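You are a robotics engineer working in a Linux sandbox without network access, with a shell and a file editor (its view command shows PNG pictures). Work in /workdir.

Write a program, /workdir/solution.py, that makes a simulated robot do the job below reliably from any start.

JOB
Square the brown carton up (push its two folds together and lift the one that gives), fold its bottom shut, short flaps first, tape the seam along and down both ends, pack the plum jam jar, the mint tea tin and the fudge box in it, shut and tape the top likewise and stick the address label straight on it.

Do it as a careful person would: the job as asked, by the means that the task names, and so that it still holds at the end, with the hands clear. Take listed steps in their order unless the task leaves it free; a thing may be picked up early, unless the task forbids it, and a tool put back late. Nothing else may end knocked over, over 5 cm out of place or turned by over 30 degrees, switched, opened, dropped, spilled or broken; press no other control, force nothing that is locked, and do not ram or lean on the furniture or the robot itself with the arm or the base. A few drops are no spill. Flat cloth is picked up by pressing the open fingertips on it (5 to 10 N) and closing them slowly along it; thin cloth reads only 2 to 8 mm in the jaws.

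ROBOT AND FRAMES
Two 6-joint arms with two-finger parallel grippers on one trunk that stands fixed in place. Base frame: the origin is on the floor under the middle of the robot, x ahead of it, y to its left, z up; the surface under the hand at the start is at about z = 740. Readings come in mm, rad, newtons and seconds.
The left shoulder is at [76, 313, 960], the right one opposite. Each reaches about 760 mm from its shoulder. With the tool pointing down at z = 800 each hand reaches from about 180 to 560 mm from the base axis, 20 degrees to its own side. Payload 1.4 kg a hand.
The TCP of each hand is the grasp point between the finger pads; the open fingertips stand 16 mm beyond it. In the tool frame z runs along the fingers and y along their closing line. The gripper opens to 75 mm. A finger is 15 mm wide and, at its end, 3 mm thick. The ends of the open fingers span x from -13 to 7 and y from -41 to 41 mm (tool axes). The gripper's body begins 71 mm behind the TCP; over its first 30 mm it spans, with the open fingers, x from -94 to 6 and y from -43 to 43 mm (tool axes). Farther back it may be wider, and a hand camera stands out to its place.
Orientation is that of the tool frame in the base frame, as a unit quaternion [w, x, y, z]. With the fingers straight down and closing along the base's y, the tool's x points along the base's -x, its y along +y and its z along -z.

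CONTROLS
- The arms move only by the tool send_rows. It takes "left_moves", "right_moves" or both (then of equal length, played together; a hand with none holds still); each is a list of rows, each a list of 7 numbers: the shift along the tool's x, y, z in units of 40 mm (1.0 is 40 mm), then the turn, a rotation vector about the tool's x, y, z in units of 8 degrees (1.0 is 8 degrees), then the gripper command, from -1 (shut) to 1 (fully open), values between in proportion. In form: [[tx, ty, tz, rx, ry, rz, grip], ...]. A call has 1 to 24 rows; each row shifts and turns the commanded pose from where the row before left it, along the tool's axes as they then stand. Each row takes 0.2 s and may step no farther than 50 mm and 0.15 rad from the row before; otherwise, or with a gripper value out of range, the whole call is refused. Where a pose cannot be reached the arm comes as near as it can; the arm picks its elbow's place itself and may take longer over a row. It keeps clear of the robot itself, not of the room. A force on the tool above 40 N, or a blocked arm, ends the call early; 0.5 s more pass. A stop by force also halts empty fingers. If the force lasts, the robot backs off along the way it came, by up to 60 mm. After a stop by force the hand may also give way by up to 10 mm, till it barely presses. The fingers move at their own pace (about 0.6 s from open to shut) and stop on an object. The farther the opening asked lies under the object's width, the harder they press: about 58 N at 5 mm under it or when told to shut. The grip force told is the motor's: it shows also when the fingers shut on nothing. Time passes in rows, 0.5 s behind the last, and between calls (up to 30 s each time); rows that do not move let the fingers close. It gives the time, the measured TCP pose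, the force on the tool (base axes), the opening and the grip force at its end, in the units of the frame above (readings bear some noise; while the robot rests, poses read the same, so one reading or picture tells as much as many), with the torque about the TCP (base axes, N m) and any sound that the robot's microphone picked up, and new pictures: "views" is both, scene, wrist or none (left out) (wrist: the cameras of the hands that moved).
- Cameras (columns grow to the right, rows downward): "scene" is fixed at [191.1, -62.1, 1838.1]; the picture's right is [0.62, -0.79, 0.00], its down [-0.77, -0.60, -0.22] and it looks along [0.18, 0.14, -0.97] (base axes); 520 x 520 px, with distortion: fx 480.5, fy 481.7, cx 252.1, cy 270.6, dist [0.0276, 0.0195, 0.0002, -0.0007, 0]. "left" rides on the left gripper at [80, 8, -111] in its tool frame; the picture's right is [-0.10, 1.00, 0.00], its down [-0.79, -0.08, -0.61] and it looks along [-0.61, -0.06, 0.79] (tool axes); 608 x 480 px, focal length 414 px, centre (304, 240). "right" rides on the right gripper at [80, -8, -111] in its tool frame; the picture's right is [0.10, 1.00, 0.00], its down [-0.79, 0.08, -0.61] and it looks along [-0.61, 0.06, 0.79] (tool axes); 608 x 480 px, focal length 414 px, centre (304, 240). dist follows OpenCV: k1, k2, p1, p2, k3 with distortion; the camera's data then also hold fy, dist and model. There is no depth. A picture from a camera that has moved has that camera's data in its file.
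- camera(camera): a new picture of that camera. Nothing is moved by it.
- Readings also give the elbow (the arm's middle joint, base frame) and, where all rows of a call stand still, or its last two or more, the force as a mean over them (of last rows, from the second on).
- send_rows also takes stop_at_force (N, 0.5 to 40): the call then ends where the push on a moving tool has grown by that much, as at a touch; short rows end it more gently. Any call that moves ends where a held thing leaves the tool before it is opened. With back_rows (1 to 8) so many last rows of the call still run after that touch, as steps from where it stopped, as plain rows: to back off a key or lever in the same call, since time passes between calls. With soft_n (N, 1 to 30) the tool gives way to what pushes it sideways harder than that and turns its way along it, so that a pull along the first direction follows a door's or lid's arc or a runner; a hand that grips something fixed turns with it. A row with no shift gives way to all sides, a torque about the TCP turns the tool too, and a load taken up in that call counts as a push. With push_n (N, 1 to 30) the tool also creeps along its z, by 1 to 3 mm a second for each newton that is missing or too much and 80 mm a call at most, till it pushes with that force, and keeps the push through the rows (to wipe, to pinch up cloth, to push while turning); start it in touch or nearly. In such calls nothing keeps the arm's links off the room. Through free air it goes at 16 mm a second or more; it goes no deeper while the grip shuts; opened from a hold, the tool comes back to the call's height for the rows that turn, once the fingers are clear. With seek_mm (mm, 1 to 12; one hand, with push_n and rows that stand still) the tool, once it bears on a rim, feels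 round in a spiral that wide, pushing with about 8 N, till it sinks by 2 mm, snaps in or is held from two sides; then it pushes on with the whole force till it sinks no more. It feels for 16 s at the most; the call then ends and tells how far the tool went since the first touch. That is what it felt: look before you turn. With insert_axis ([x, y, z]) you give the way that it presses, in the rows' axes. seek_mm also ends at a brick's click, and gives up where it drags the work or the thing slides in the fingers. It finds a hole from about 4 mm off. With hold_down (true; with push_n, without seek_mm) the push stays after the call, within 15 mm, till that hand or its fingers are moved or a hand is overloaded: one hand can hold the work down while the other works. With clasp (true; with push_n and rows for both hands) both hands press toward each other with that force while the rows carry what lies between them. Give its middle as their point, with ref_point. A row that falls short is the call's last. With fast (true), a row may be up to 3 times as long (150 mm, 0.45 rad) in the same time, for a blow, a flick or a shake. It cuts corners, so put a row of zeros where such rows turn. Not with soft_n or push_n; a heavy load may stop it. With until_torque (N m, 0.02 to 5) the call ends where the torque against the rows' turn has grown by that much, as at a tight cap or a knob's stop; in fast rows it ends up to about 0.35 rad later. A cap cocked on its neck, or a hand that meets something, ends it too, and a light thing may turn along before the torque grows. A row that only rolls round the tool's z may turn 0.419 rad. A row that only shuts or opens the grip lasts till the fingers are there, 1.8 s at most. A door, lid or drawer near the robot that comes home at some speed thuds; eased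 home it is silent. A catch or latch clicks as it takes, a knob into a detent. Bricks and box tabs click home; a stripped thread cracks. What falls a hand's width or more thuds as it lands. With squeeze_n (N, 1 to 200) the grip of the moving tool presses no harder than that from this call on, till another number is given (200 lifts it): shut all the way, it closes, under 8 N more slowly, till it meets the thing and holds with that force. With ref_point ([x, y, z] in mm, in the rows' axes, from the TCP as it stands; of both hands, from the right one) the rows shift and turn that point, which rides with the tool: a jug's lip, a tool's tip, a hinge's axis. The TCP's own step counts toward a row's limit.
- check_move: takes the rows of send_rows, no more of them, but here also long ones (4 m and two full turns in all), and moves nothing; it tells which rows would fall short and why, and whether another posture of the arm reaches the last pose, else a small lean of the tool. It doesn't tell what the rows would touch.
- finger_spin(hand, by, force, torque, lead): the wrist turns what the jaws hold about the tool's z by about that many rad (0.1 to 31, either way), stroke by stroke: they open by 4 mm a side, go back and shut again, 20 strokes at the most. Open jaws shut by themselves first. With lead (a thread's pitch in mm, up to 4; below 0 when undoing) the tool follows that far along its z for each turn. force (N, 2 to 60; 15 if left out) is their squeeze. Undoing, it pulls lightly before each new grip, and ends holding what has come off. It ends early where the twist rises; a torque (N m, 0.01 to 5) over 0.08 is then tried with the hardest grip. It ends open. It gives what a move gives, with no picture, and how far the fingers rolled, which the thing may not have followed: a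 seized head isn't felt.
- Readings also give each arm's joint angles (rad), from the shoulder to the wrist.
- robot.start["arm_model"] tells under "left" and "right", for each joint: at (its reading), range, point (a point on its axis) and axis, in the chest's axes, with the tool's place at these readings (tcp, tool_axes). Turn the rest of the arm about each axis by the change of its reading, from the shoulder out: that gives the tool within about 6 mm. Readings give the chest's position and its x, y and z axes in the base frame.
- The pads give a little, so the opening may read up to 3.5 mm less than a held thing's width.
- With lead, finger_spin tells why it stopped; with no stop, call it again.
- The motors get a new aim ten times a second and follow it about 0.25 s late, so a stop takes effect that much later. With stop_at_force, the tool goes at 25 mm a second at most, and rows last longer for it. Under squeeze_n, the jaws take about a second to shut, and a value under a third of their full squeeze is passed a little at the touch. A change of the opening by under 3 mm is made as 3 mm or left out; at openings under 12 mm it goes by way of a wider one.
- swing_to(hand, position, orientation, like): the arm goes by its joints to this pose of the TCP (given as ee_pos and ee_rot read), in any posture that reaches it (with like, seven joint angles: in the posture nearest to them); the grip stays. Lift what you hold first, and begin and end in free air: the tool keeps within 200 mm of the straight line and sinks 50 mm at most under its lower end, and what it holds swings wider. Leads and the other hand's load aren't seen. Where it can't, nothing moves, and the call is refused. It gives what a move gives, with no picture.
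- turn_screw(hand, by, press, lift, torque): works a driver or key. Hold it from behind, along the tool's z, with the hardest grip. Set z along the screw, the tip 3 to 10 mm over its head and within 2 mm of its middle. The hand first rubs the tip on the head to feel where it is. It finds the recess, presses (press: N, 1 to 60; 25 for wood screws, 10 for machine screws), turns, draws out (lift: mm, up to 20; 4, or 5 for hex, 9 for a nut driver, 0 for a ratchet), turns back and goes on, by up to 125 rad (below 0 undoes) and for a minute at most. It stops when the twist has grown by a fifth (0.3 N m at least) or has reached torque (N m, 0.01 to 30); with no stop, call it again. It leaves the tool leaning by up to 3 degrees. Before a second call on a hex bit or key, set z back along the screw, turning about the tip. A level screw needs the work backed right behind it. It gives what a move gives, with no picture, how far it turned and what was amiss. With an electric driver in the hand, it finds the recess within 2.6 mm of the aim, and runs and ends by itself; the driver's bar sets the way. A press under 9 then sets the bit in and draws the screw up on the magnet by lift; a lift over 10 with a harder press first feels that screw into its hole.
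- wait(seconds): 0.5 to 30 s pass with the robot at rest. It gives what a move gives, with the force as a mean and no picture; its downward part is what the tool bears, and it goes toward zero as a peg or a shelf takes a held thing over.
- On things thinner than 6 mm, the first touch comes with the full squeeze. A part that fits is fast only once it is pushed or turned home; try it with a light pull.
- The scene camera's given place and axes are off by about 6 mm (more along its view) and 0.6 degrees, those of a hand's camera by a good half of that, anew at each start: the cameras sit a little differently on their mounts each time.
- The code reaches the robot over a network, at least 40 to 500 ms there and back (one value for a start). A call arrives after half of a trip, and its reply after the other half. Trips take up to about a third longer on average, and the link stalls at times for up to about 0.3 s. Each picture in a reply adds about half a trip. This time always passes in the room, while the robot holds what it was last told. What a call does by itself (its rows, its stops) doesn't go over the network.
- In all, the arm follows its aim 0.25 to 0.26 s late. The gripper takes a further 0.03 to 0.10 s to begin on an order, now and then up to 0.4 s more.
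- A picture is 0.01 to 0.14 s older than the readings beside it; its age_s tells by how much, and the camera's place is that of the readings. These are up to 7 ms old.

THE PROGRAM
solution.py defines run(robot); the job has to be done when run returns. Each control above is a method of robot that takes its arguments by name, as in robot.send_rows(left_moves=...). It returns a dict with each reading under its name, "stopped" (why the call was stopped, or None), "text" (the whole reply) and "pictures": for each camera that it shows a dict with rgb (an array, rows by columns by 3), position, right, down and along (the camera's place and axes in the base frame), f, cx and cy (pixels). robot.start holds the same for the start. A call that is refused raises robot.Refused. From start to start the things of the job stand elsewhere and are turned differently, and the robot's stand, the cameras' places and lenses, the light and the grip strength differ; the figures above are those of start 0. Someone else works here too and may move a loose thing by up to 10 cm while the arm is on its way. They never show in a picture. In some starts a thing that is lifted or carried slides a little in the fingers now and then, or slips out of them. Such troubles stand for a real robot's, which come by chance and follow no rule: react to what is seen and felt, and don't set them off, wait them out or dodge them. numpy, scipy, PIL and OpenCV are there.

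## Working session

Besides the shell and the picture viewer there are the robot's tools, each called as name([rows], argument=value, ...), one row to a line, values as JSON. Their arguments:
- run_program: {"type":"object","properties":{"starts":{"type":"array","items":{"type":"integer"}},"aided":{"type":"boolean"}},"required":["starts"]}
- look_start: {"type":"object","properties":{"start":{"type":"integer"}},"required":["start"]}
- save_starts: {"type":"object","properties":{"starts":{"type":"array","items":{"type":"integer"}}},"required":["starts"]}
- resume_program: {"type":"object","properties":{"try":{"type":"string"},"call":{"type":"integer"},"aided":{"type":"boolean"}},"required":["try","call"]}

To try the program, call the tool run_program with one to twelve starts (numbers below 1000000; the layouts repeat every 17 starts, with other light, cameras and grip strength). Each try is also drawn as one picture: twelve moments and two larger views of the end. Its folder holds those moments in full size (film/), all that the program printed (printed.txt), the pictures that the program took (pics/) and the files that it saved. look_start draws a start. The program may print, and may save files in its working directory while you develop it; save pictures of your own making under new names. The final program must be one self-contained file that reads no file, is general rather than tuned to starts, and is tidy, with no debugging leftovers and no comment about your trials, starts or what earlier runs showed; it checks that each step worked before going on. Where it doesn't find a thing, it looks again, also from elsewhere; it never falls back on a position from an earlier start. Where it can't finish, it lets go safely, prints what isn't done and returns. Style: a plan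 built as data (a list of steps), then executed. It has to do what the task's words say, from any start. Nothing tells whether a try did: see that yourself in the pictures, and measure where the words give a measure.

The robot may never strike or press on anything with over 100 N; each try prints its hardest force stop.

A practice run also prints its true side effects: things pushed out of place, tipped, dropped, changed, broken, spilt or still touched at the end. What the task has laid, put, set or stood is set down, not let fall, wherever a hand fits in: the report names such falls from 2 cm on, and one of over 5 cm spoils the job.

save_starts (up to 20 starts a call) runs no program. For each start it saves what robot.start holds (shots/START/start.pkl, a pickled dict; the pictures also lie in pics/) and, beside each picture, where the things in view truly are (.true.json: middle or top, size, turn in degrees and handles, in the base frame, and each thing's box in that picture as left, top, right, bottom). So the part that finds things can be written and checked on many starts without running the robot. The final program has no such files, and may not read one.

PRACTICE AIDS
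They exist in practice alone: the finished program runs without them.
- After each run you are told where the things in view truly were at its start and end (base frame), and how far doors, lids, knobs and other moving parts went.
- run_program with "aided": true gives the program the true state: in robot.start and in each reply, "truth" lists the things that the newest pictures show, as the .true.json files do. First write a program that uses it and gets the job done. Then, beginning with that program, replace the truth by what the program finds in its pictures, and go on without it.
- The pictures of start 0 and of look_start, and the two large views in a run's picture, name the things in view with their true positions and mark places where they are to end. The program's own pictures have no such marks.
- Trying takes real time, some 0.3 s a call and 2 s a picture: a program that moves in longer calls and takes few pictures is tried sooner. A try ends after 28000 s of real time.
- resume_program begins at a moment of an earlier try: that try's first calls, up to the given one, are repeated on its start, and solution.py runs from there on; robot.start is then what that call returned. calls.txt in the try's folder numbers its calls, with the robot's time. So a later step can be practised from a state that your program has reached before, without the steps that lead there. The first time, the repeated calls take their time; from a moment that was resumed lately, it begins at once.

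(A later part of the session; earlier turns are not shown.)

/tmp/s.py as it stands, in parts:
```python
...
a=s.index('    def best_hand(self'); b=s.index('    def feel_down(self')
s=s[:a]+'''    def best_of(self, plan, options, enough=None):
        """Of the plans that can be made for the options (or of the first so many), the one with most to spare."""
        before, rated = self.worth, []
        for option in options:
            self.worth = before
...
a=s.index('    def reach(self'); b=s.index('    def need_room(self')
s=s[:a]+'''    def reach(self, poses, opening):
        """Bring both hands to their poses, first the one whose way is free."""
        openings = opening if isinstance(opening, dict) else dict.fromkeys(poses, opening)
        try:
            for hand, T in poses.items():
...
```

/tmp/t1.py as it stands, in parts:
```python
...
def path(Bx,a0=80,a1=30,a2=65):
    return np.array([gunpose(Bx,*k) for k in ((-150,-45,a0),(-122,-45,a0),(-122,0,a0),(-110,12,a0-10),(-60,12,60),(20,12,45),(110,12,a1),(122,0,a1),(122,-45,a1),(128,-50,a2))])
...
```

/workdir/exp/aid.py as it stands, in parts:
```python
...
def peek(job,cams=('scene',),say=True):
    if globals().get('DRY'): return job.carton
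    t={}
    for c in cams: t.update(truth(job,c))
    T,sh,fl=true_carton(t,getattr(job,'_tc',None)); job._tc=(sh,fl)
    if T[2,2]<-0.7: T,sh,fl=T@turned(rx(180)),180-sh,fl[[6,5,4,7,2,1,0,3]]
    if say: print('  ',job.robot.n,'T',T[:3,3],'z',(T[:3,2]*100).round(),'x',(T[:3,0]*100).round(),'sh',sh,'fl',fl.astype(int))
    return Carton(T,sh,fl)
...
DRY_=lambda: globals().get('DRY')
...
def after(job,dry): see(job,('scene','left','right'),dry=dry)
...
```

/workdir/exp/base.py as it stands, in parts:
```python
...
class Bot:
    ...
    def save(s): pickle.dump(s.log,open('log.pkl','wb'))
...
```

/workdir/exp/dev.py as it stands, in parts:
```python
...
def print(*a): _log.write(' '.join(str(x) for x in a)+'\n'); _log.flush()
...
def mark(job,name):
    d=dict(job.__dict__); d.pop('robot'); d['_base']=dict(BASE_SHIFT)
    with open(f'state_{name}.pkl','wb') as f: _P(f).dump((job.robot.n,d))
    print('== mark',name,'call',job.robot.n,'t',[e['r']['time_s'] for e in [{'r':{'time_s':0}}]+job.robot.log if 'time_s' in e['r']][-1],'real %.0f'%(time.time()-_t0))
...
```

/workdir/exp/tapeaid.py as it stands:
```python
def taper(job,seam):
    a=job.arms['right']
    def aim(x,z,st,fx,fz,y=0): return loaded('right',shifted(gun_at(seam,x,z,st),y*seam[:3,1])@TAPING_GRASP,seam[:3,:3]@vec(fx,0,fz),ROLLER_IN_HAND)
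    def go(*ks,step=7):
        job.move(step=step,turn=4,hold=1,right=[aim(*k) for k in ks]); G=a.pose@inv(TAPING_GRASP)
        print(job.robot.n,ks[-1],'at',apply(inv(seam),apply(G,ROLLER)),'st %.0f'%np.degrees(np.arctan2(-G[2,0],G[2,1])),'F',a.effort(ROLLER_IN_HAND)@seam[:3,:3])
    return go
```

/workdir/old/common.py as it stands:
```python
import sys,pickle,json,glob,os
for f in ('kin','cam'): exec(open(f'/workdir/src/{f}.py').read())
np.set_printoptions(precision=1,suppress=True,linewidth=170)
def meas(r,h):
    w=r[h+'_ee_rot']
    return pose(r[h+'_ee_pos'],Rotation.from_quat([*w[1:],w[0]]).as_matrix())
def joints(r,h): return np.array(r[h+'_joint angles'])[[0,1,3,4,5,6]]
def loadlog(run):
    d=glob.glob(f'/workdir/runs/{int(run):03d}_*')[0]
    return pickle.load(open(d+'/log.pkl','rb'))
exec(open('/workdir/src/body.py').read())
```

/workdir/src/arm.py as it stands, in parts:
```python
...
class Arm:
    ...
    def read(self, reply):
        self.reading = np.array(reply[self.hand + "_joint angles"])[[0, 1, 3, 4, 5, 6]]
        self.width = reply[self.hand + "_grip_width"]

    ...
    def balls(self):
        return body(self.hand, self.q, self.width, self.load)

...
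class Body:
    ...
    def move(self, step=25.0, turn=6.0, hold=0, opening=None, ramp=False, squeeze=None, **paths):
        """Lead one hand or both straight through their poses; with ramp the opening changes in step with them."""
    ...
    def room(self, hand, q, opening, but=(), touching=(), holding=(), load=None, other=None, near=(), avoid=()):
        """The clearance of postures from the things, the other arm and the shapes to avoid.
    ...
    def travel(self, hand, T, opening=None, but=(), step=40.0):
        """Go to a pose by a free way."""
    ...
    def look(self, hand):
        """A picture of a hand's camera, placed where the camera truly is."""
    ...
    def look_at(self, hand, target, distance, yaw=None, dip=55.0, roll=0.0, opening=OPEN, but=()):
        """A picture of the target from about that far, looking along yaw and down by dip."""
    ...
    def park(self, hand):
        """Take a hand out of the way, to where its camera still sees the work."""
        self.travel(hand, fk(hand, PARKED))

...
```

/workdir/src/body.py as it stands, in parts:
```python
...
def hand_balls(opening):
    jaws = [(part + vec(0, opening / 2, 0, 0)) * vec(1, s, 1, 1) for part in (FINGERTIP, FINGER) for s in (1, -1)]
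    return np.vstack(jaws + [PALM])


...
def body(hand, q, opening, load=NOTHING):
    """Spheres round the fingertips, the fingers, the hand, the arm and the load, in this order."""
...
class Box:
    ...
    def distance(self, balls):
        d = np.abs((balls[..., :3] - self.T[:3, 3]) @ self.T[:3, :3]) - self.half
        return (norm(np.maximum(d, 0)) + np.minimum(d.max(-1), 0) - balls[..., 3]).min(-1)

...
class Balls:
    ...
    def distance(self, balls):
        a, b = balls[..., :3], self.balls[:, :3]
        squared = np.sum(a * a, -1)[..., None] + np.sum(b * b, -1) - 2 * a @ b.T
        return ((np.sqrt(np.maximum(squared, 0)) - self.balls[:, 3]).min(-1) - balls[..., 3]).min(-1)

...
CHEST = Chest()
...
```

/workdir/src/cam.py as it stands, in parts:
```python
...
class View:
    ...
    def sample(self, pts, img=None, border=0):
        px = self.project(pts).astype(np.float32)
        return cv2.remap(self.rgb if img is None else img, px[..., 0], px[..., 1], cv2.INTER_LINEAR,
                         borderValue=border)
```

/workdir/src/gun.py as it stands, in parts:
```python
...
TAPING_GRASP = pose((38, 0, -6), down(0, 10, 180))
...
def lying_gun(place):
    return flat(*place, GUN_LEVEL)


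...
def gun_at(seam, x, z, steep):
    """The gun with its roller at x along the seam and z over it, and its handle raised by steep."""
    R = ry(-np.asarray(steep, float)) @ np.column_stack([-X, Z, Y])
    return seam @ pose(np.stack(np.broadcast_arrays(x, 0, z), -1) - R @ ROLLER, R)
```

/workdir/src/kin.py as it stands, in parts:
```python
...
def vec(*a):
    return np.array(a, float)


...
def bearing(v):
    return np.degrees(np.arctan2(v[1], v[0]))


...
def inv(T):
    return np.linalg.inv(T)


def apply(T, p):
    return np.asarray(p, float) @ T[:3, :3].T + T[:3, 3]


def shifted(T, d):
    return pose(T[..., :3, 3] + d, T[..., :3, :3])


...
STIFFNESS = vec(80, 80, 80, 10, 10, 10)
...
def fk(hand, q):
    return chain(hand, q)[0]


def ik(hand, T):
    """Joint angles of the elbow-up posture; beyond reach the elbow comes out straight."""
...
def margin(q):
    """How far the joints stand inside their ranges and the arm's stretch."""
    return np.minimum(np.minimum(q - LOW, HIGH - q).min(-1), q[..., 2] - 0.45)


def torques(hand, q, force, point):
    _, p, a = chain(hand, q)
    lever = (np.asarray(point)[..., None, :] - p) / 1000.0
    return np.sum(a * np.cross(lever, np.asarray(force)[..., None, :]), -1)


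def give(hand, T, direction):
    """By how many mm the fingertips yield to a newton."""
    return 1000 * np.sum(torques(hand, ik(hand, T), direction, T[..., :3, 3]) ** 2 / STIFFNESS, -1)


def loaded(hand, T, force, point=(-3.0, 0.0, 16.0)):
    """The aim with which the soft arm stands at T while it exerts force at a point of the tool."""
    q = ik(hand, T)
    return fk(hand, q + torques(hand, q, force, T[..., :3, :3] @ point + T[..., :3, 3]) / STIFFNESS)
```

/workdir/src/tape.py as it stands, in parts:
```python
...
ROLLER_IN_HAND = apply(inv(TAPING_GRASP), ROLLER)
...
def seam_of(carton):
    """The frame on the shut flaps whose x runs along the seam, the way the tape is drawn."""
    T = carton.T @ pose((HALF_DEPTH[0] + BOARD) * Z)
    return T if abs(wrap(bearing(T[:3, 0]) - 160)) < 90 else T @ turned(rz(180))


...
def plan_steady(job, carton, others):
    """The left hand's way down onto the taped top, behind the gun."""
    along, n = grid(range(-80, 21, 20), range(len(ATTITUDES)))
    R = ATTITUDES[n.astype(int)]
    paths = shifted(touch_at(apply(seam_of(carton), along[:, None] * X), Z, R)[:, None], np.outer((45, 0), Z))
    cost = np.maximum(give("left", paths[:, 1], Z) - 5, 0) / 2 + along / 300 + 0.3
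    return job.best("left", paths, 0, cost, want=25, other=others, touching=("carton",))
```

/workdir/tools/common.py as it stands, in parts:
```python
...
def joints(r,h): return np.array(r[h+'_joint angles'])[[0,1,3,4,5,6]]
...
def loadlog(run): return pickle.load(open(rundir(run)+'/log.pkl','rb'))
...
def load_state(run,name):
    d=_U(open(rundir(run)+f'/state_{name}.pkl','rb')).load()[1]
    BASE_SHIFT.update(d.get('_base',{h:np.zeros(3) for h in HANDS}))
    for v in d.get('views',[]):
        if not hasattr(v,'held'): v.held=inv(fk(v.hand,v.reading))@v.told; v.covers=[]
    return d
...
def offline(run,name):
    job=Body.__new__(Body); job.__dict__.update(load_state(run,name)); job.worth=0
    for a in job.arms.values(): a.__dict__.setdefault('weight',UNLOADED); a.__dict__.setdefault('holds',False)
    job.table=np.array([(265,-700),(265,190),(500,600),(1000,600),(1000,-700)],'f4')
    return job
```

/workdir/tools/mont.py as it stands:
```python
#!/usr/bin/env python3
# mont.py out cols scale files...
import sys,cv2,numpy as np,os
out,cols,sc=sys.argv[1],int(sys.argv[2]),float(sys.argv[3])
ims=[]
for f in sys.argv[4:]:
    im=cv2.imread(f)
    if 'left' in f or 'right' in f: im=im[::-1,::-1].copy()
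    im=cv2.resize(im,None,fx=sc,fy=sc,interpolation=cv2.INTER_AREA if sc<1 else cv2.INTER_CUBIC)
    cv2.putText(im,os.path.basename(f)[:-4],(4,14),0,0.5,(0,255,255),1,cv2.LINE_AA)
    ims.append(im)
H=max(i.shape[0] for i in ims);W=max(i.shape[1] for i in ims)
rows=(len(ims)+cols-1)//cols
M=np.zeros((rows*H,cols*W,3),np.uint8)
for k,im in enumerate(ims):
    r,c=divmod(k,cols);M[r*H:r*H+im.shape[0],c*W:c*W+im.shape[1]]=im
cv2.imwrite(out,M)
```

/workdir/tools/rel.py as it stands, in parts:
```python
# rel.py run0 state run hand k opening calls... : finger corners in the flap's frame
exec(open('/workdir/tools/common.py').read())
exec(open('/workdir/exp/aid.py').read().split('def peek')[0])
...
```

View /tmp/m.png

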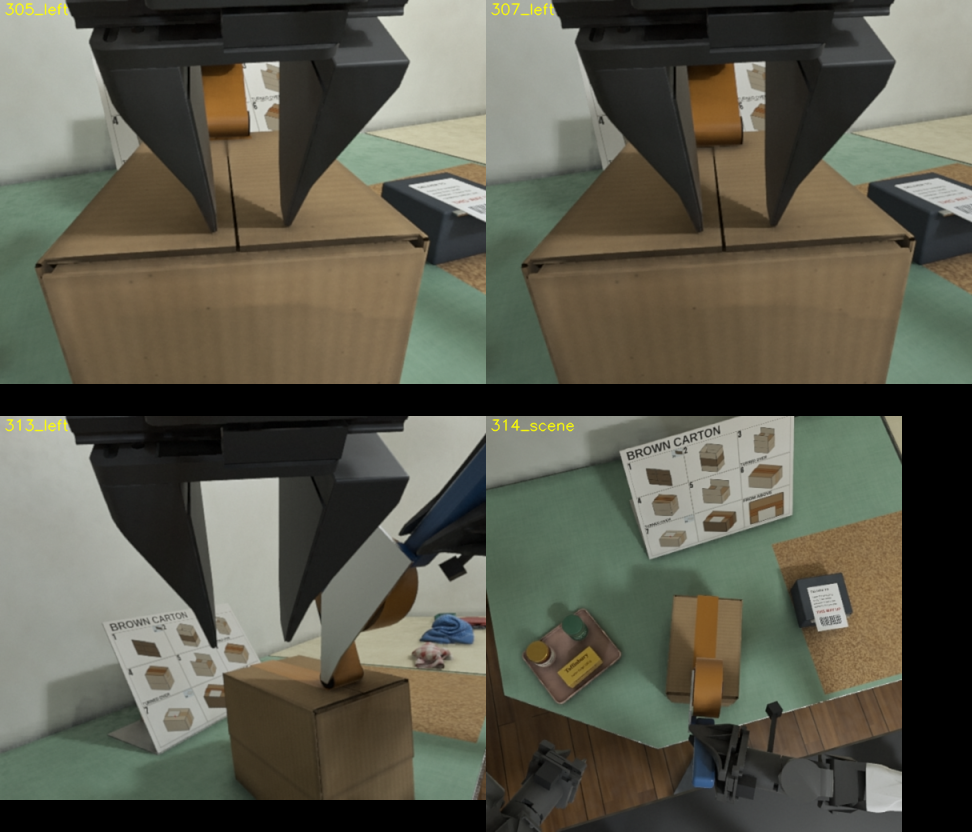

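```bash
cd /workdir && cat > exp/p3.py <<'EOF'
RESUME=('53','along')
def main(job):
    true=seam_of(job.carton); seam=shifted(true,vec(4.3,7.5,3.4)); go=taper(job,seam); L=job.arms['left']; ex=seam[:3,0]
    P=np.array([gun_at(seam,*k)@TAPING_GRASP for k in ((85,12.5,42),(135,15,42),(126,-45,42),(126,-45,65))])
    P=np.concatenate([P,[loaded('right',P[0],-6*Z,ROLLER_IN_HAND),loaded('right',P[2],-6*ex,ROLLER_IN_HAND),loaded('right',P[3],-6*ex,ROLLER_IN_HAND)]])
    others=body('right',ik('right',P),22,job.arms['right'].load).reshape(-1,4)
    job.worth=0; path=plan_steady(job,job.carton,others); print('# steady',job.worth,apply(inv(seam),path[1,:3,3]),path[1,:3,2]@seam[:3,:3]*100,path[1,:3,0]@seam[:3,:3]*100,give('left',path[1],Z))
    job.travel('left',path[0],0); job.move(step=8,hold=1,left=[path[1],loaded('left',path[1],-13*Z)]); peek(job,('left','scene')); mark(job,'steady')
    go((98,12.5,42,0.8,-6),(100,12.5,42,0.5,0))
    go((134,17,42,0.7,0),(134,-16,42,0,-0.7)); peek(job,('left',))
    job.move(step=5,left=loaded('left',path[1],-13*Z+3*ex))
    go((122,-20,42,-6,-0.8))
    go((122,-50,42,-6,-0.8)); peek(job,('left','scene')); mark(job,'down')
    go((122,-50,55,-6,-0.5))
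    go((122,-50,68,-6,-0.5))
    go((126,-55,68,0,-0.5)); job.move(step=5,left=loaded('left',path[1],-13*Z))
    go((160,-55,68,0,0)); peek(job,('left','scene')); mark(job,'cut')
    job.move(step=10,left=path[0])
    if not DRY_():
        job.park('left'); job.travel('right',gun_at(seam,0,150,70)@TAPING_GRASP); job.park('right'); after(job,None)
        job.look_at('left',apply(seam,(100,0,-20)),230,bearing(-ex),35); job.look_at('left',apply(seam,(-80,0,0)),250,-70,75)
EOF
tools/b exp/p3.py
```

```text
resume 053_start10 call 269
# steady -1.1590955983730011 [-52.8  -5.8  10.1] [-28.8  81.9 -49.7] [ 32.5 -40.5 -85.5] 6.10452816856226
```

resume_program(try="053_start10", call=269, aided=true)

```text
start 10: the program ran to its end; ended at 568 s after 30 calls; force stops 0; side effects: pk gun is still touched; picture: runs/054_start10/film.png
truly, at the start (base frame, mm): brown carton middle [449.0, 54.0, 742.0], turned -93.0 degrees; plum jam jar middle [568.0, 406.0, 778.0], turned -66.0 degrees; brown carton inside top [404.0, 57.0, 818.0], turned -93.0 degrees; mint tea tin middle [611.0, 310.0, 779.0], turned -66.0 degrees; fudge box middle [513.0, 320.0, 764.0], turned -64.0 degrees; address label middle [485.0, -311.0, 815.0], turned -96.0 degrees; brown carton back bottom flap middle [352.0, -91.0, 751.0], turned to 0.0 degrees (shut 90.0, open 0.0); brown carton back wall middle [441.0, -95.0, 751.0], turned to 178.0 degrees (shut 90.0, open 0.0); brown carton front bottom flap middle [360.0, 59.0, 742.0], turned to 0.0 degrees (shut 90.0, open 0.0); brown carton left bottom flap middle [366.0, 94.0, 748.0], turned to 0.0 degrees (shut 90.0, open 0.0); brown carton left wall middle [451.0, 89.0, 748.0], turned to 2.0 degrees (shut 90.0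, open 0.0); brown carton back top flap middle [530.0, -100.0, 751.0], turned to 0.0 degrees (shut 90.0, open 0.0); brown carton front top flap middle [538.0, 50.0, 742.0], turned to 0.0 degrees (shut 90.0, open 0.0); brown carton left top flap middle [536.0, 85.0, 748.0], turned to 0.0 degrees (shut 90.0, open 0.0); label feeder middle [511.0, -314.0, 777.0], turned -96.0 degrees
truly, at the end (base frame, mm): brown carton middle [427.0, -45.0, 866.0], turned -21.0 degrees; plum jam jar middle [568.0, 406.0, 778.0], turned -66.0 degrees; brown carton inside top [454.0, 26.0, 911.0], turned -21.0 degrees; mint tea tin middle [611.0, 310.0, 779.0], turned -66.0 degrees; fudge box middle [513.0, 320.0, 764.0], turned -64.0 degrees; address label middle [485.0, -311.0, 815.0], turned -96.0 degrees; blue tape gun middle [284.0, -353.0, 1006.0], turned -136.0 degrees; brown carton back bottom flap middle [468.0, 63.0, 917.0], turned to 90.3 degrees (shut 90.0, open 0.0); brown carton right bottom flap middle [523.0, 0.0, 913.0], turned to 90.0 degrees (shut 90.0, open 0.0); brown carton front bottom flap middle [440.0, -10.0, 917.0], turned to 90.3 degrees (shut 90.0, open 0.0); brown carton left bottom flap middle [386.0, 53.0, 913.0], turned to 90.0 degrees (shut 90.0, open 0.0); brown carton back wall middle [482.0, 98.0, 866.0], turned to 90.2 degrees (shut 90.0, open 0.0); brown carton right wall middle [559.0, -13.0, 866.0], turned to 89.8 degrees (shut 90.0, open 0.0); brown carton left wall middle [350.0, 67.0, 866.0], turned to 89.8 degrees (shut 90.0, open 0.0); brown carton front top flap middle [427.0, -45.0, 778.0], turned to -0.3 degrees (shut 90.0, open 0.0); brown carton left top flap middle [351.0, 66.0, 782.0], turned to 1.3 degrees (shut 90.0, open 0.0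)
truly, parts that move: brown carton back bottom flap turns from 90 (shut) to 0 (open) degrees: 0 at the start, 0 to 90.3 on the way, 90.3 at the end; brown carton back wall turns from 90 (shut) to 0 (open) degrees: 178 at the start, 90.1 to 178 on the way, 90.2 at the end; brown carton front bottom flap turns from 90 (shut) to 0 (open) degrees: 0 at the start, 0 to 90.3 on the way, 90.3 at the end; brown carton left bottom flap turns from 90 (shut) to 0 (open) degrees: 0 at the start, 0 to 90 on the way, 90 at the end; brown carton left wall turns from 90 (shut) to 0 (open) degrees: 2 at the start, 2 to 89.9 on the way, 89.8 at the end; brown carton back top flap turns from 90 (shut) to 0 (open) degrees: 0 at the start, 0 to 2 on the way, 2 at the end; brown carton front top flap turns from 90 (shut) to 0 (open) degrees: 0 at the start, -0.3 to 0 on the way, -0.3 at the end; brown carton left top flap turns from 90 (shut) to 0 (open) degrees: 0 at the start, 0 to 1.3 on the way, 1.3 at the end
```

```bash
cd /workdir && cat runs/054*/out.txt; ls runs/054*/pics | grep png | tr '\n' ' '; python3 tools/mont.py /tmp/m.png 3 0.7 $(ls runs/054*/pics/*.png | tail -9)
```

```text
# steady -1.1590955983730011 [-52.8  -5.8  10.1] [-28.8  81.9 -49.7] [ 32.5 -40.5 -85.5] 6.10452816856226
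   273 T [450.4  19.5 865.8] z [  0.  -0. 100.] x [ 94. -33.  -0.] sh 89.8 fl [90 90 90 90  1  0  1  1]
== mark steady call 273 t 524.0 real 91
  NOTE 274 heard: rip
274 (100, 12.5, 42, 0.5, 0) at [99.4  1.6 17.5] st 42 F [-0.5 -1.4 -1.5]
  NOTE 275 heard: rip
275 (134, -16, 42, 0, -0.7) at [133.6  -0.4  -7.5] st 42 F [-0.4 -0.7 -1.1]
   276 T [450.7  19.7 865.7] z [  0.  -0. 100.] x [ 94. -33.  -0.] sh 89.8 fl [90 90 90 90  1  0  1  1]
278 (122, -20, 42, -6, -0.8) at [126.6  -5.2  -6.1] st 42 F [-9.5 -4.2 -5.4]
279 (122, -50, 42, -6, -0.8) at [123.2 -22.7  -4.7] st 41 F [-10.1  -5.   -7.8]
   281 T [455.9  22.7 865.7] z [  0.  -0. 100.] x [ 93. -36.  -0.] sh 89.9 fl [90 90 90 90  1  0  1  1]
== mark down call 281 t 536.0 real 119
282 (122, -50, 55, -6, -0.5) at [121.1 -29.7   0.7] st 53 F [-8.9 -5.  -7.6]
  NOTE 283 heard: rip
283 (122, -50, 68, -6, -0.5) at [117.4 -34.1   3.6] st 66 F [-7.9 -4.8 -7.9]
  NOTE 284 heard: rip
284 (126, -55, 68, 0, -0.5) at [126.4 -39.5   4.4] st 66 F [-2.  -3.3 -7.3]
  NOTE 286 heard: rip
286 (160, -55, 68, 0, 0) at [154.1  -6.5 -40.9] st 67 F [ 0.1 -0.5 -1.8]
   288 T [456.   22.8 865.7] z [  0.  -0. 100.] x [ 93. -36.  -0.] sh 89.8 fl [90 90 90 90  1  0  1  1]
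== mark cut call 288 t 546.5 real 145
  NOTE 291 heard: snap
   295 T [454.3  26.7 865.9] z [  0.  -0. 100.] x [ 93. -36.  -0.] sh 89.8 fl [90 90 90 90  0  0  2  1]
315_scene.png 318_left.png 319_scene.png 322_left.png 326_left.png 327_scene.png 333_left.png 334_scene.png 339_scene.png 340_left.png 341_right.png 343_left.png 345_left.png 
```

View /tmp/m.png

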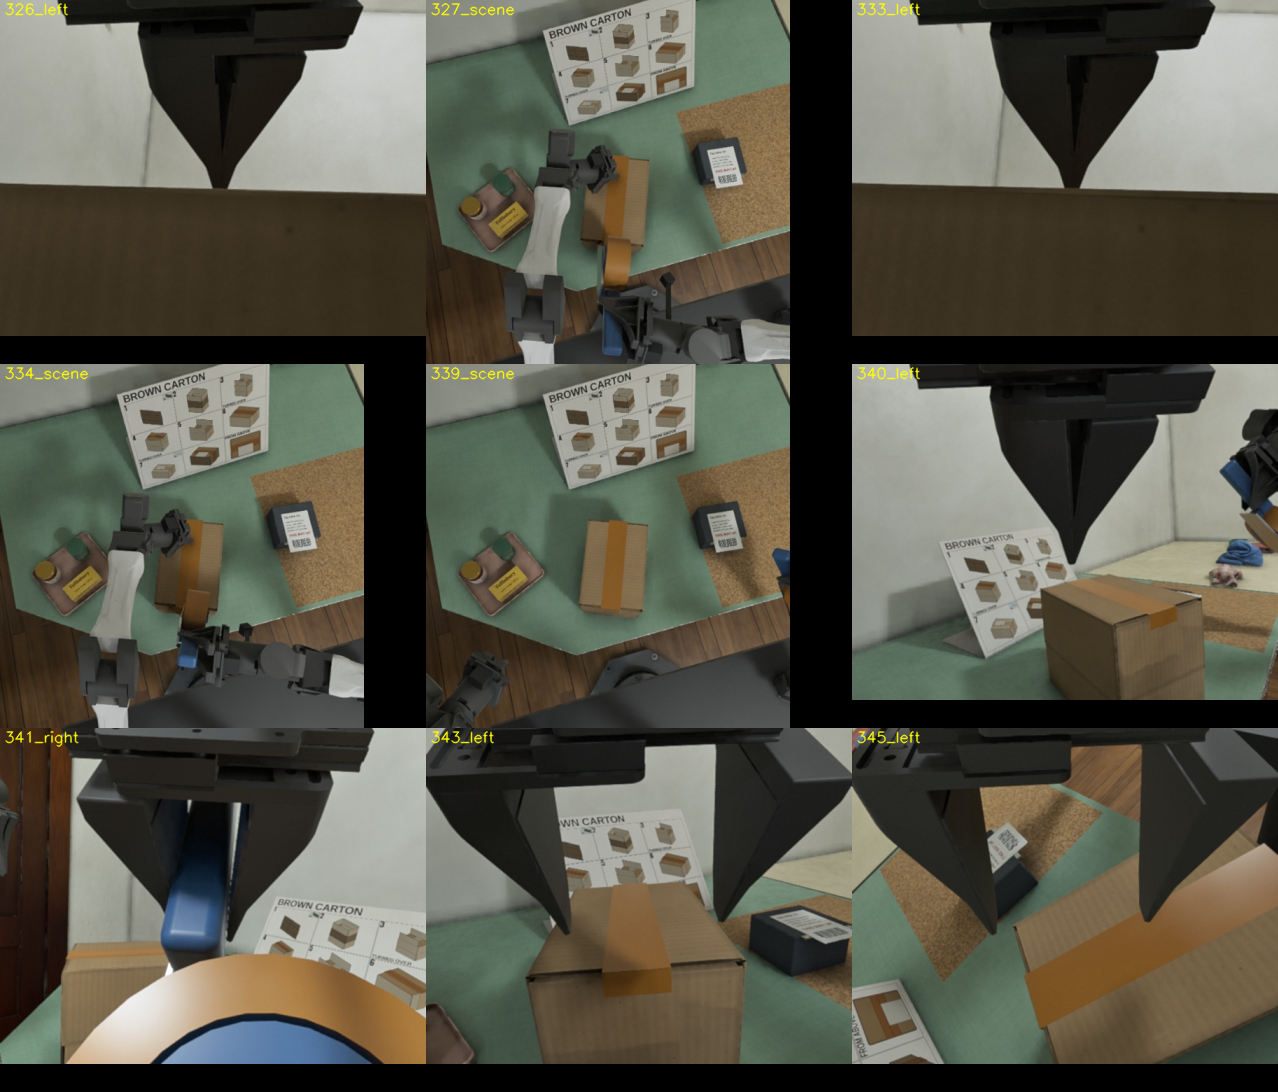

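```bash
cd /workdir && ls runs/054*/film; ls pics | head -50; python3 - <<'EOF'
from PIL import Image
import glob
f=glob.glob('/workdir/runs/054*/pics/313_left.png')+glob.glob('/workdir/runs/053*/pics/313_left.png')
im=Image.open(f[0]); a=im.crop((340,130,560,380)).resize((880,1000),Image.LANCZOS); a.save('/tmp/m.png')
EOF
```

```text
00_481s.png
01_512s.png
02_512s.png
03_515s.png
04_524s.png
05_524s.png
06_536s.png
07_536s.png
08_547s.png
09_561s.png
10_561s.png
11_568s.png
all0.png
all1.png
card.png
hands.png
m.png
m2.png
```

View /tmp/m.png

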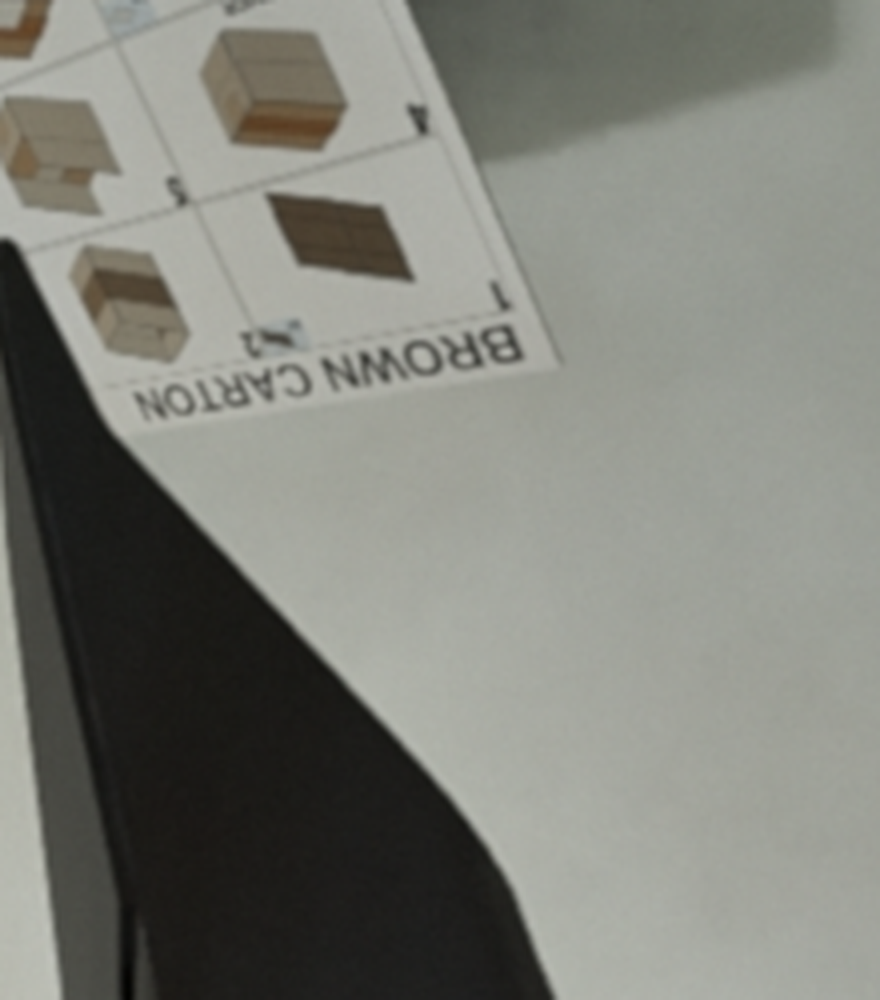

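```bash
cd /workdir && cat tools/ortho.py; cat > /tmp/g.py <<'EOF'
exec(open('/workdir/tools/common.py').read())
d=load_state('19','survey')
V=d['views']
G=lying_gun(vec(380,-511,1))
outs=[]
for i in (10,11,19):
    v=V[i]
    xs,ys=np.meshgrid(np.arange(130,280,0.3),np.arange(60,-70,-0.3))
    P=apply(G,np.stack([xs,ys,0*xs+24],-1))
    im=np.ascontiguousarray(v.sample(P))
    im=np.clip(im.astype(float)*1.5,0,255).astype(np.uint8)
    for x in range(140,280,20): cv2.line(im,(int((x-130)/.3),0),(int((x-130)/.3),8),(255,0,0)); cv2.putText(im,str(x),(int((x-130)/.3)-12,22),0,0.4,(255,0,0))
    for y in range(-60,60,20): cv2.line(im,(0,int((60-y)/.3)),(8,int((60-y)/.3)),(255,0,0)); cv2.putText(im,str(y),(10,int((60-y)/.3)+4),0,0.4,(255,0,0))
    outs.append(im); print(apply(inv(G),v.T[:3,3]))
cv2.imwrite('/tmp/m.png',np.hstack(outs)[...,::-1])
EOF
python3 /tmp/g.py
```

```text
import sys,pickle
exec(open('src/kin.py').read());exec(open('src/cam.py').read())
ims=[]
S=4
xs=np.arange(1000,-300,-S);ys=np.arange(750,-950,-S)
G=np.stack([*np.meshgrid(xs,ys,indexing='ij'),np.full((len(xs),len(ys)),740.)],-1)
px=lambda x,y:(int((750-y)/S),int((1000-x)/S))
for s in range(17):
    d=pickle.load(open(f'shots/{s}/start.pkl','rb'))
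    im=View(d['pictures']['scene']).sample(G)[...,::-1].copy()
    for y in (300,-300):
        cv2.circle(im,px(60,y),4,(0,0,255),-1);cv2.circle(im,px(60,y),int(520/S),(0,0,255),1)
    for x in range(0,1000,200):
        for y in range(-800,800,200): cv2.circle(im,px(x,y),1,(255,255,255),-1)
    cv2.putText(im,str(s),(10,30),0,1,(0,255,255),2)
    ims.append(im)
ims+=[0*ims[0]]*3
cv2.imwrite('pics/m.png',np.vstack([np.hstack(ims[i*4:i*4+4]) for i in range(5)]))
[-160.2  120.   326.7]
[-88.8 290.7 307.7]
[-168.9  104.9  275.5]
```

View /tmp/m.png

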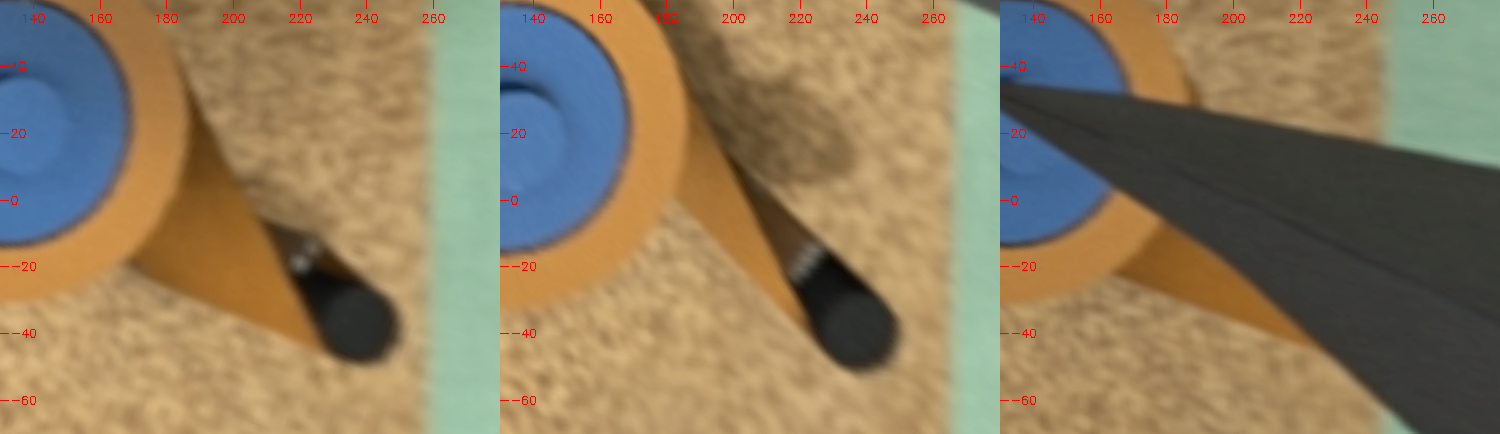

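```bash
cd /workdir && python3 - <<'EOF'
from PIL import Image
import numpy as np
im=Image.open('/workdir/runs/053_start10/pics/313_left.png'); a=np.array(im.crop((360,200,520,370)).resize((800,850),Image.LANCZOS)).astype(float)
b=np.array(Image.open('/workdir/runs/054_start10/pics/340_left.png').crop((520,130,608,270)).resize((534,850),Image.LANCZOS)).astype(float)
Image.fromarray((255*(np.hstack([a,b])/255)**0.7).astype('u1')).save('/tmp/m.png')
EOF
```

```text
(no output)
```

View /tmp/m.png

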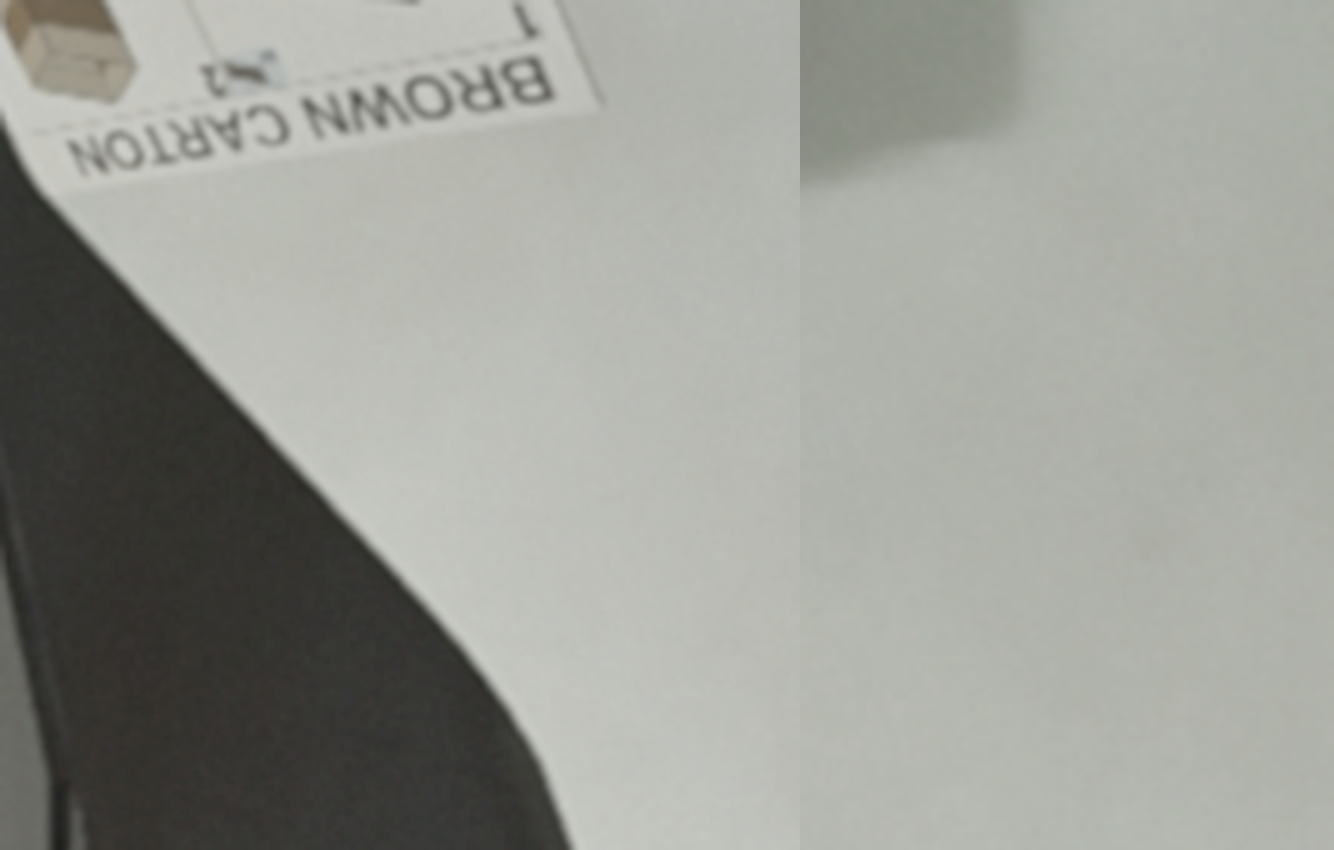

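```bash
cd /workdir && python3 - <<'EOF'
from PIL import Image
import numpy as np
im=Image.open('/workdir/runs/053_start10/pics/313_left.png').rotate(180); a=np.array(im.crop((360,200,520,370)).resize((640,680),Image.LANCZOS)).astype(float)
b=np.array(Image.open('/workdir/runs/054_start10/pics/340_left.png').rotate(180).crop((520,150,608,270)).resize((498,680),Image.LANCZOS)).astype(float)
Image.fromarray((255*(np.hstack([a,b])/255)**0.7).astype('u1')).save('/tmp/m.png')
EOF
```

```text
(no output)
```

View /tmp/m.png

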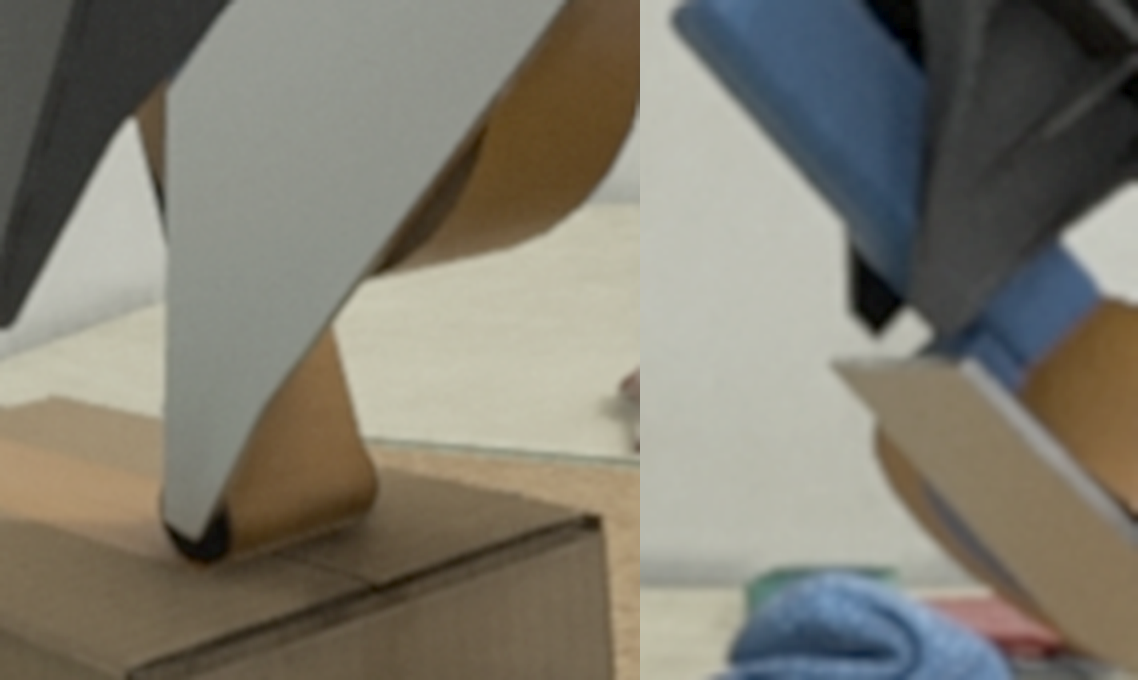

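```bash
cd /workdir && cat > /tmp/g.py <<'EOF'
exec(open('/workdir/tools/common.py').read())
job=offline('54','down'); a=job.arms['right']
seam=shifted(seam_of(job.carton),vec(4.3,7.5,3.4))
for e in loadlog('54'):
    if e['n'] in (274,275,278,279,282,283,284,286):
        q=joints(e['r'],'right'); o=e['order']['right']; qq=q+a.offset
        sag=torques('right',qq,a.weight[0]*Z,apply(fk('right',qq),a.weight[1]))
        B=body('right',qq,22,a.load); d=[CHEST.distance(b[None]) for b in B]; k=int(np.argmin(d))
        dl=[Balls(job.arms['left'].balls()).distance(b[None]) for b in B]
        print(e['n'],'q',np.degrees(qq),'tau',((o[2]-q)*STIFFNESS).round(2).tolist(),'chest %.0f'%d[k],k,B[k],'left %.0f'%min(dl),np.argmin(dl),e['r']['right_contact_force'],e['r']['right_moment'])
print(len(hand_balls(22)),len(B))
EOF
python3 /tmp/g.py
```

```text
274 q [ 73.7 -11.3 131.5 -24.2 100.5 -47.5] tau [-0.09, 1.36, -0.66, 0.02, -0.13, 0.17] chest 133 74 [  72.  -304.1 1068.8   40. ] left 67 78 [0.7, -3.6, -5.6] [-0.01, 0.28, 0.05]
275 q [ 80.1  -8.3 134.8 -30.7 106.8 -46.2] tau [0.18, 2.08, 0.66, 0.03, -0.0, 0.09] chest 120 61 [ 227.   -25.  1029.5   22. ] left 72 78 [-1.0, -1.3, 0.2] [-0.13, 0.39, -0.07]
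278 q [ 78.8  -8.3 136.2 -33.5 105.1 -47.1] tau [-3.95, 2.23, 0.43, 0.52, 0.93, -0.9] chest 121 61 [ 234.3  -25.7 1027.4   22. ] left 73 78 [-9.9, 1.6, 1.6] [0.17, 1.3, -0.21]
279 q [ 78.9  -5.3 139.6 -45.  105.1 -49.1] tau [-4.02, 3.56, 1.77, 1.09, 0.94, -0.55] chest 113 61 [ 238.5  -18.1 1016.2   22. ] left 72 5 [-9.4, 3.8, 4.3] [-0.03, 1.04, -0.17]
282 q [ 68.6 -10.1 134.6 -34.6  92.9 -36.6] tau [-3.83, 3.45, 1.8, 0.84, 1.08, -0.93] chest 133 74 [  72.8 -302.  1069.3   40. ] left 63 87 [-8.3, 2.5, 1.1] [0.26, 1.2, -0.07]
283 q [ 57.4 -10.1 129.3 -29.   80.3 -24.1] tau [-3.61, 3.36, 1.4, 0.69, 1.07, -1.31] chest 133 74 [  73.  -302.2 1069.3   40. ] left 57 86 [-11.8, -0.8, -2.4] [0.54, 1.3, -0.12]
284 q [ 58.  -10.1 130.2 -30.9  79.5 -23.6] tau [-0.8, 3.76, 2.16, 1.19, 0.21, 0.02] chest 133 74 [  73.  -302.2 1069.3   40. ] left 57 87 [-0.9, -0.1, 2.7] [-0.07, 0.25, 0.01]
286 q [ 63.7 -10.4 133.3 -26.5  87.  -23.4] tau [0.46, 2.04, -0.86, 0.32, 0.03, 0.14] chest 116 108 [303.9  66.5 918.8  12. ] left 75 78 [0.6, 0.0, -3.6] [0.2, 0.07, 0.05]
62 111
```

```bash
cd /workdir && cat > exp/p3.py <<'EOF'
RESUME=('53','along')
def main(job):
    true=seam_of(job.carton); seam=shifted(true,vec(4.3,7.5,3.4)); go=taper(job,seam); L=job.arms['left']; ex=seam[:3,0]; ey=seam[:3,1]
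    for st in (15,20,25,30,35,42):
        P=np.array([gun_at(seam,*k,st)@TAPING_GRASP for k in ((95,12.5),(135,15),(126,-55))])
        P=np.concatenate([P,[loaded('right',P[2],-6*ex,ROLLER_IN_HAND)]]); q=ik('right',P)
        print('#',st,margin(q).round(2).tolist(),job.room('right',q,22,but=('arm','carton')))
    job.look_at('left',apply(true,(80,0,25)),170,bearing(ex)+60,20)
    go((98,12.5,42,0.8,-6),(100,12.5,42,0.5,0))
    go((136,17,42,0.7,0),(136,-16,42,0,-0.7))
    job.look_at('left',apply(true,(125,0,5)),170,bearing(ex)+80,10)
    go((128,-16,42,-1,-0.7)); job.look('left')
    go((128,-50,42,-1,-1)); job.look('left')
    go((128,-50,28,-1,-1)); job.look('left')
    go((128,-60,28,-1,-1)); job.look('left'); peek(job)
EOF
tools/b exp/p3.py
```

```text
resume 053_start10 call 269
# 15 [0.55, 0.58, 0.23, 0.26] [88.4 91.  21.  16.9]
# 20 [0.59, 0.64, 0.35, 0.37] [105.  103.2  36.2  33.2]
# 25 [0.62, 0.67, 0.46, 0.49] [120.5 112.8  47.   49.1]
# 30 [0.66, 0.7, 0.55, 0.54] [131.1 121.4  57.6  64.5]
# 35 [0.7, 0.74, 0.56, 0.56] [133.9 127.   68.   80.3]
# 42 [0.77, 0.79, 0.59, 0.59] [133.2 133.4  82.2  99.5]
```

resume_program(try="053_start10", call=269, aided=true)

```text
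start 10: the program ran to its end; ended at 533 s after 15 calls; force stops 0; side effects: pk gun is still touched; picture: runs/055_start10/film.png
truly, at the start (base frame, mm): brown carton middle [449.0, 54.0, 742.0], turned -93.0 degrees; plum jam jar middle [568.0, 406.0, 778.0], turned -66.0 degrees; brown carton inside top [404.0, 57.0, 818.0], turned -93.0 degrees; mint tea tin middle [611.0, 310.0, 779.0], turned -66.0 degrees; fudge box middle [513.0, 320.0, 764.0], turned -64.0 degrees; address label middle [485.0, -311.0, 815.0], turned -96.0 degrees; brown carton back bottom flap middle [352.0, -91.0, 751.0], turned to 0.0 degrees (shut 90.0, open 0.0); brown carton back wall middle [441.0, -95.0, 751.0], turned to 178.0 degrees (shut 90.0, open 0.0); brown carton front bottom flap middle [360.0, 59.0, 742.0], turned to 0.0 degrees (shut 90.0, open 0.0); brown carton left bottom flap middle [366.0, 94.0, 748.0], turned to 0.0 degrees (shut 90.0, open 0.0); brown carton left wall middle [451.0, 89.0, 748.0], turned to 2.0 degrees (shut 90.0, open 0.0); brown carton back top flap middle [530.0, -100.0, 751.0], turned to 0.0 degrees (shut 90.0, open 0.0); brown carton front top flap middle [538.0, 50.0, 742.0], turned to 0.0 degrees (shut 90.0, open 0.0); brown carton left top flap middle [536.0, 85.0, 748.0], turned to 0.0 degrees (shut 90.0, open 0.0); label feeder middle [511.0, -314.0, 777.0], turned -96.0 degrees
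truly, at the end (base frame, mm): brown carton middle [451.0, -53.0, 866.0], turned -21.0 degrees; plum jam jar middle [568.0, 406.0, 778.0], turned -66.0 degrees; brown carton inside top [478.0, 19.0, 911.0], turned -21.0 degrees; mint tea tin middle [611.0, 310.0, 779.0], turned -66.0 degrees; fudge box middle [513.0, 320.0, 764.0], turned -64.0 degrees; address label middle [485.0, -311.0, 815.0], turned -96.0 degrees; blue tape gun middle [248.0, 84.0, 967.0], turned -20.0 degrees; brown carton left wall middle [374.0, 59.0, 866.0], turned to 89.8 degrees (shut 90.0, open 0.0); brown carton left bottom flap middle [410.0, 45.0, 913.0], turned to 90.0 degrees (shut 90.0, open 0.0); brown carton left top flap middle [375.0, 59.0, 782.0], turned to 1.3 degrees (shut 90.0, open 0.0); brown carton back bottom flap middle [492.0, 55.0, 917.0], turned to 90.3 degrees (shut 90.0, open 0.0); brown carton front bottom flap middle [464.0, -17.0, 917.0], turned to 90.3 degrees (shut 90.0, open 0.0); brown carton back wall middle [506.0, 90.0, 866.0], turned to 90.2 degrees (shut 90.0, open 0.0); brown carton right bottom flap middle [547.0, -8.0, 913.0], turned to 90.0 degrees (shut 90.0, open 0.0); brown carton right wall middle [583.0, -21.0, 866.0], turned to 89.8 degrees (shut 90.0, open 0.0); gift tray middle [554.0, 339.0, 746.0], turned -66.0 degrees
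truly, parts that move: brown carton back bottom flap turns from 90 (shut) to 0 (open) degrees: 0 at the start, 0 to 90.3 on the way, 90.3 at the end; brown carton back wall turns from 90 (shut) to 0 (open) degrees: 178 at the start, 90.2 to 178 on the way, 90.2 at the end; brown carton front bottom flap turns from 90 (shut) to 0 (open) degrees: 0 at the start, 0 to 90.3 on the way, 90.3 at the end; brown carton left bottom flap turns from 90 (shut) to 0 (open) degrees: 0 at the start, 0 to 90 on the way, 90 at the end; brown carton left wall turns from 90 (shut) to 0 (open) degrees: 2 at the start, 2 to 89.8 on the way, 89.8 at the end; brown carton back top flap turns from 90 (shut) to 0 (open) degrees: 0 at the start, 0 to 1.8 on the way, 1.8 at the end; brown carton front top flap turns from 90 (shut) to 0 (open) degrees: 0 at the start, 0 to 0 on the way, 0 at the end; brown carton left top flap turns from 90 (shut) to 0 (open) degrees: 0 at the start, 0 to 1.3 on the way, 1.3 at the end
```

```bash
cd /workdir && cat runs/055*/out.txt; ls runs/055*/pics | grep png | tr '\n' ' '; python3 tools/mont.py /tmp/m.png 3 0.85 $(ls runs/055*/pics/*left.png | tail -6)
```

```text
# 15 [0.55, 0.58, 0.23, 0.26] [88.4 91.  21.  16.9]
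# 20 [0.59, 0.64, 0.35, 0.37] [105.  103.2  36.2  33.2]
# 25 [0.62, 0.67, 0.46, 0.49] [120.5 112.8  47.   49.1]
# 30 [0.66, 0.7, 0.55, 0.54] [131.1 121.4  57.6  64.5]
# 35 [0.7, 0.74, 0.56, 0.56] [133.9 127.   68.   80.3]
# 42 [0.77, 0.79, 0.59, 0.59] [133.2 133.4  82.2  99.5]
  NOTE 272 heard: rip
272 (100, 12.5, 42, 0.5, 0) at [98.5  1.9 16.4] st 42 F [ 0.4 -0.3 -0.4]
273 (136, -16, 42, 0, -0.7) at [131.2   0.9  -7.6] st 42 F [ 0.1 -0.2 -1.4]
276 (128, -16, 42, -1, -0.7) at [118.9   4.6  -8.1] st 41 F [-0.8 -0.8 -1.9]
  NOTE 278 heard: rip
278 (128, -50, 42, -1, -1) at [111.  -10.8  -9.6] st 38 F [-0.4 -0.8 -4.9]
280 (128, -50, 28, -1, -1) at [117.8  12.1 -51.9] st 27 F [1.3 0.9 0.3]
282 (128, -60, 28, -1, -1) at [117.7  12.5 -63.3] st 27 F [1.2 0.6 0.2]
   284 T [478.2  18.8 865.8] z [  0.  -0. 100.] x [ 93. -36.  -0.] sh 89.8 fl [90 90 90 90  1  0  1  1]
316_scene.png 318_left.png 322_left.png 324_left.png 326_left.png 328_left.png 330_left.png 331_scene.png 
```

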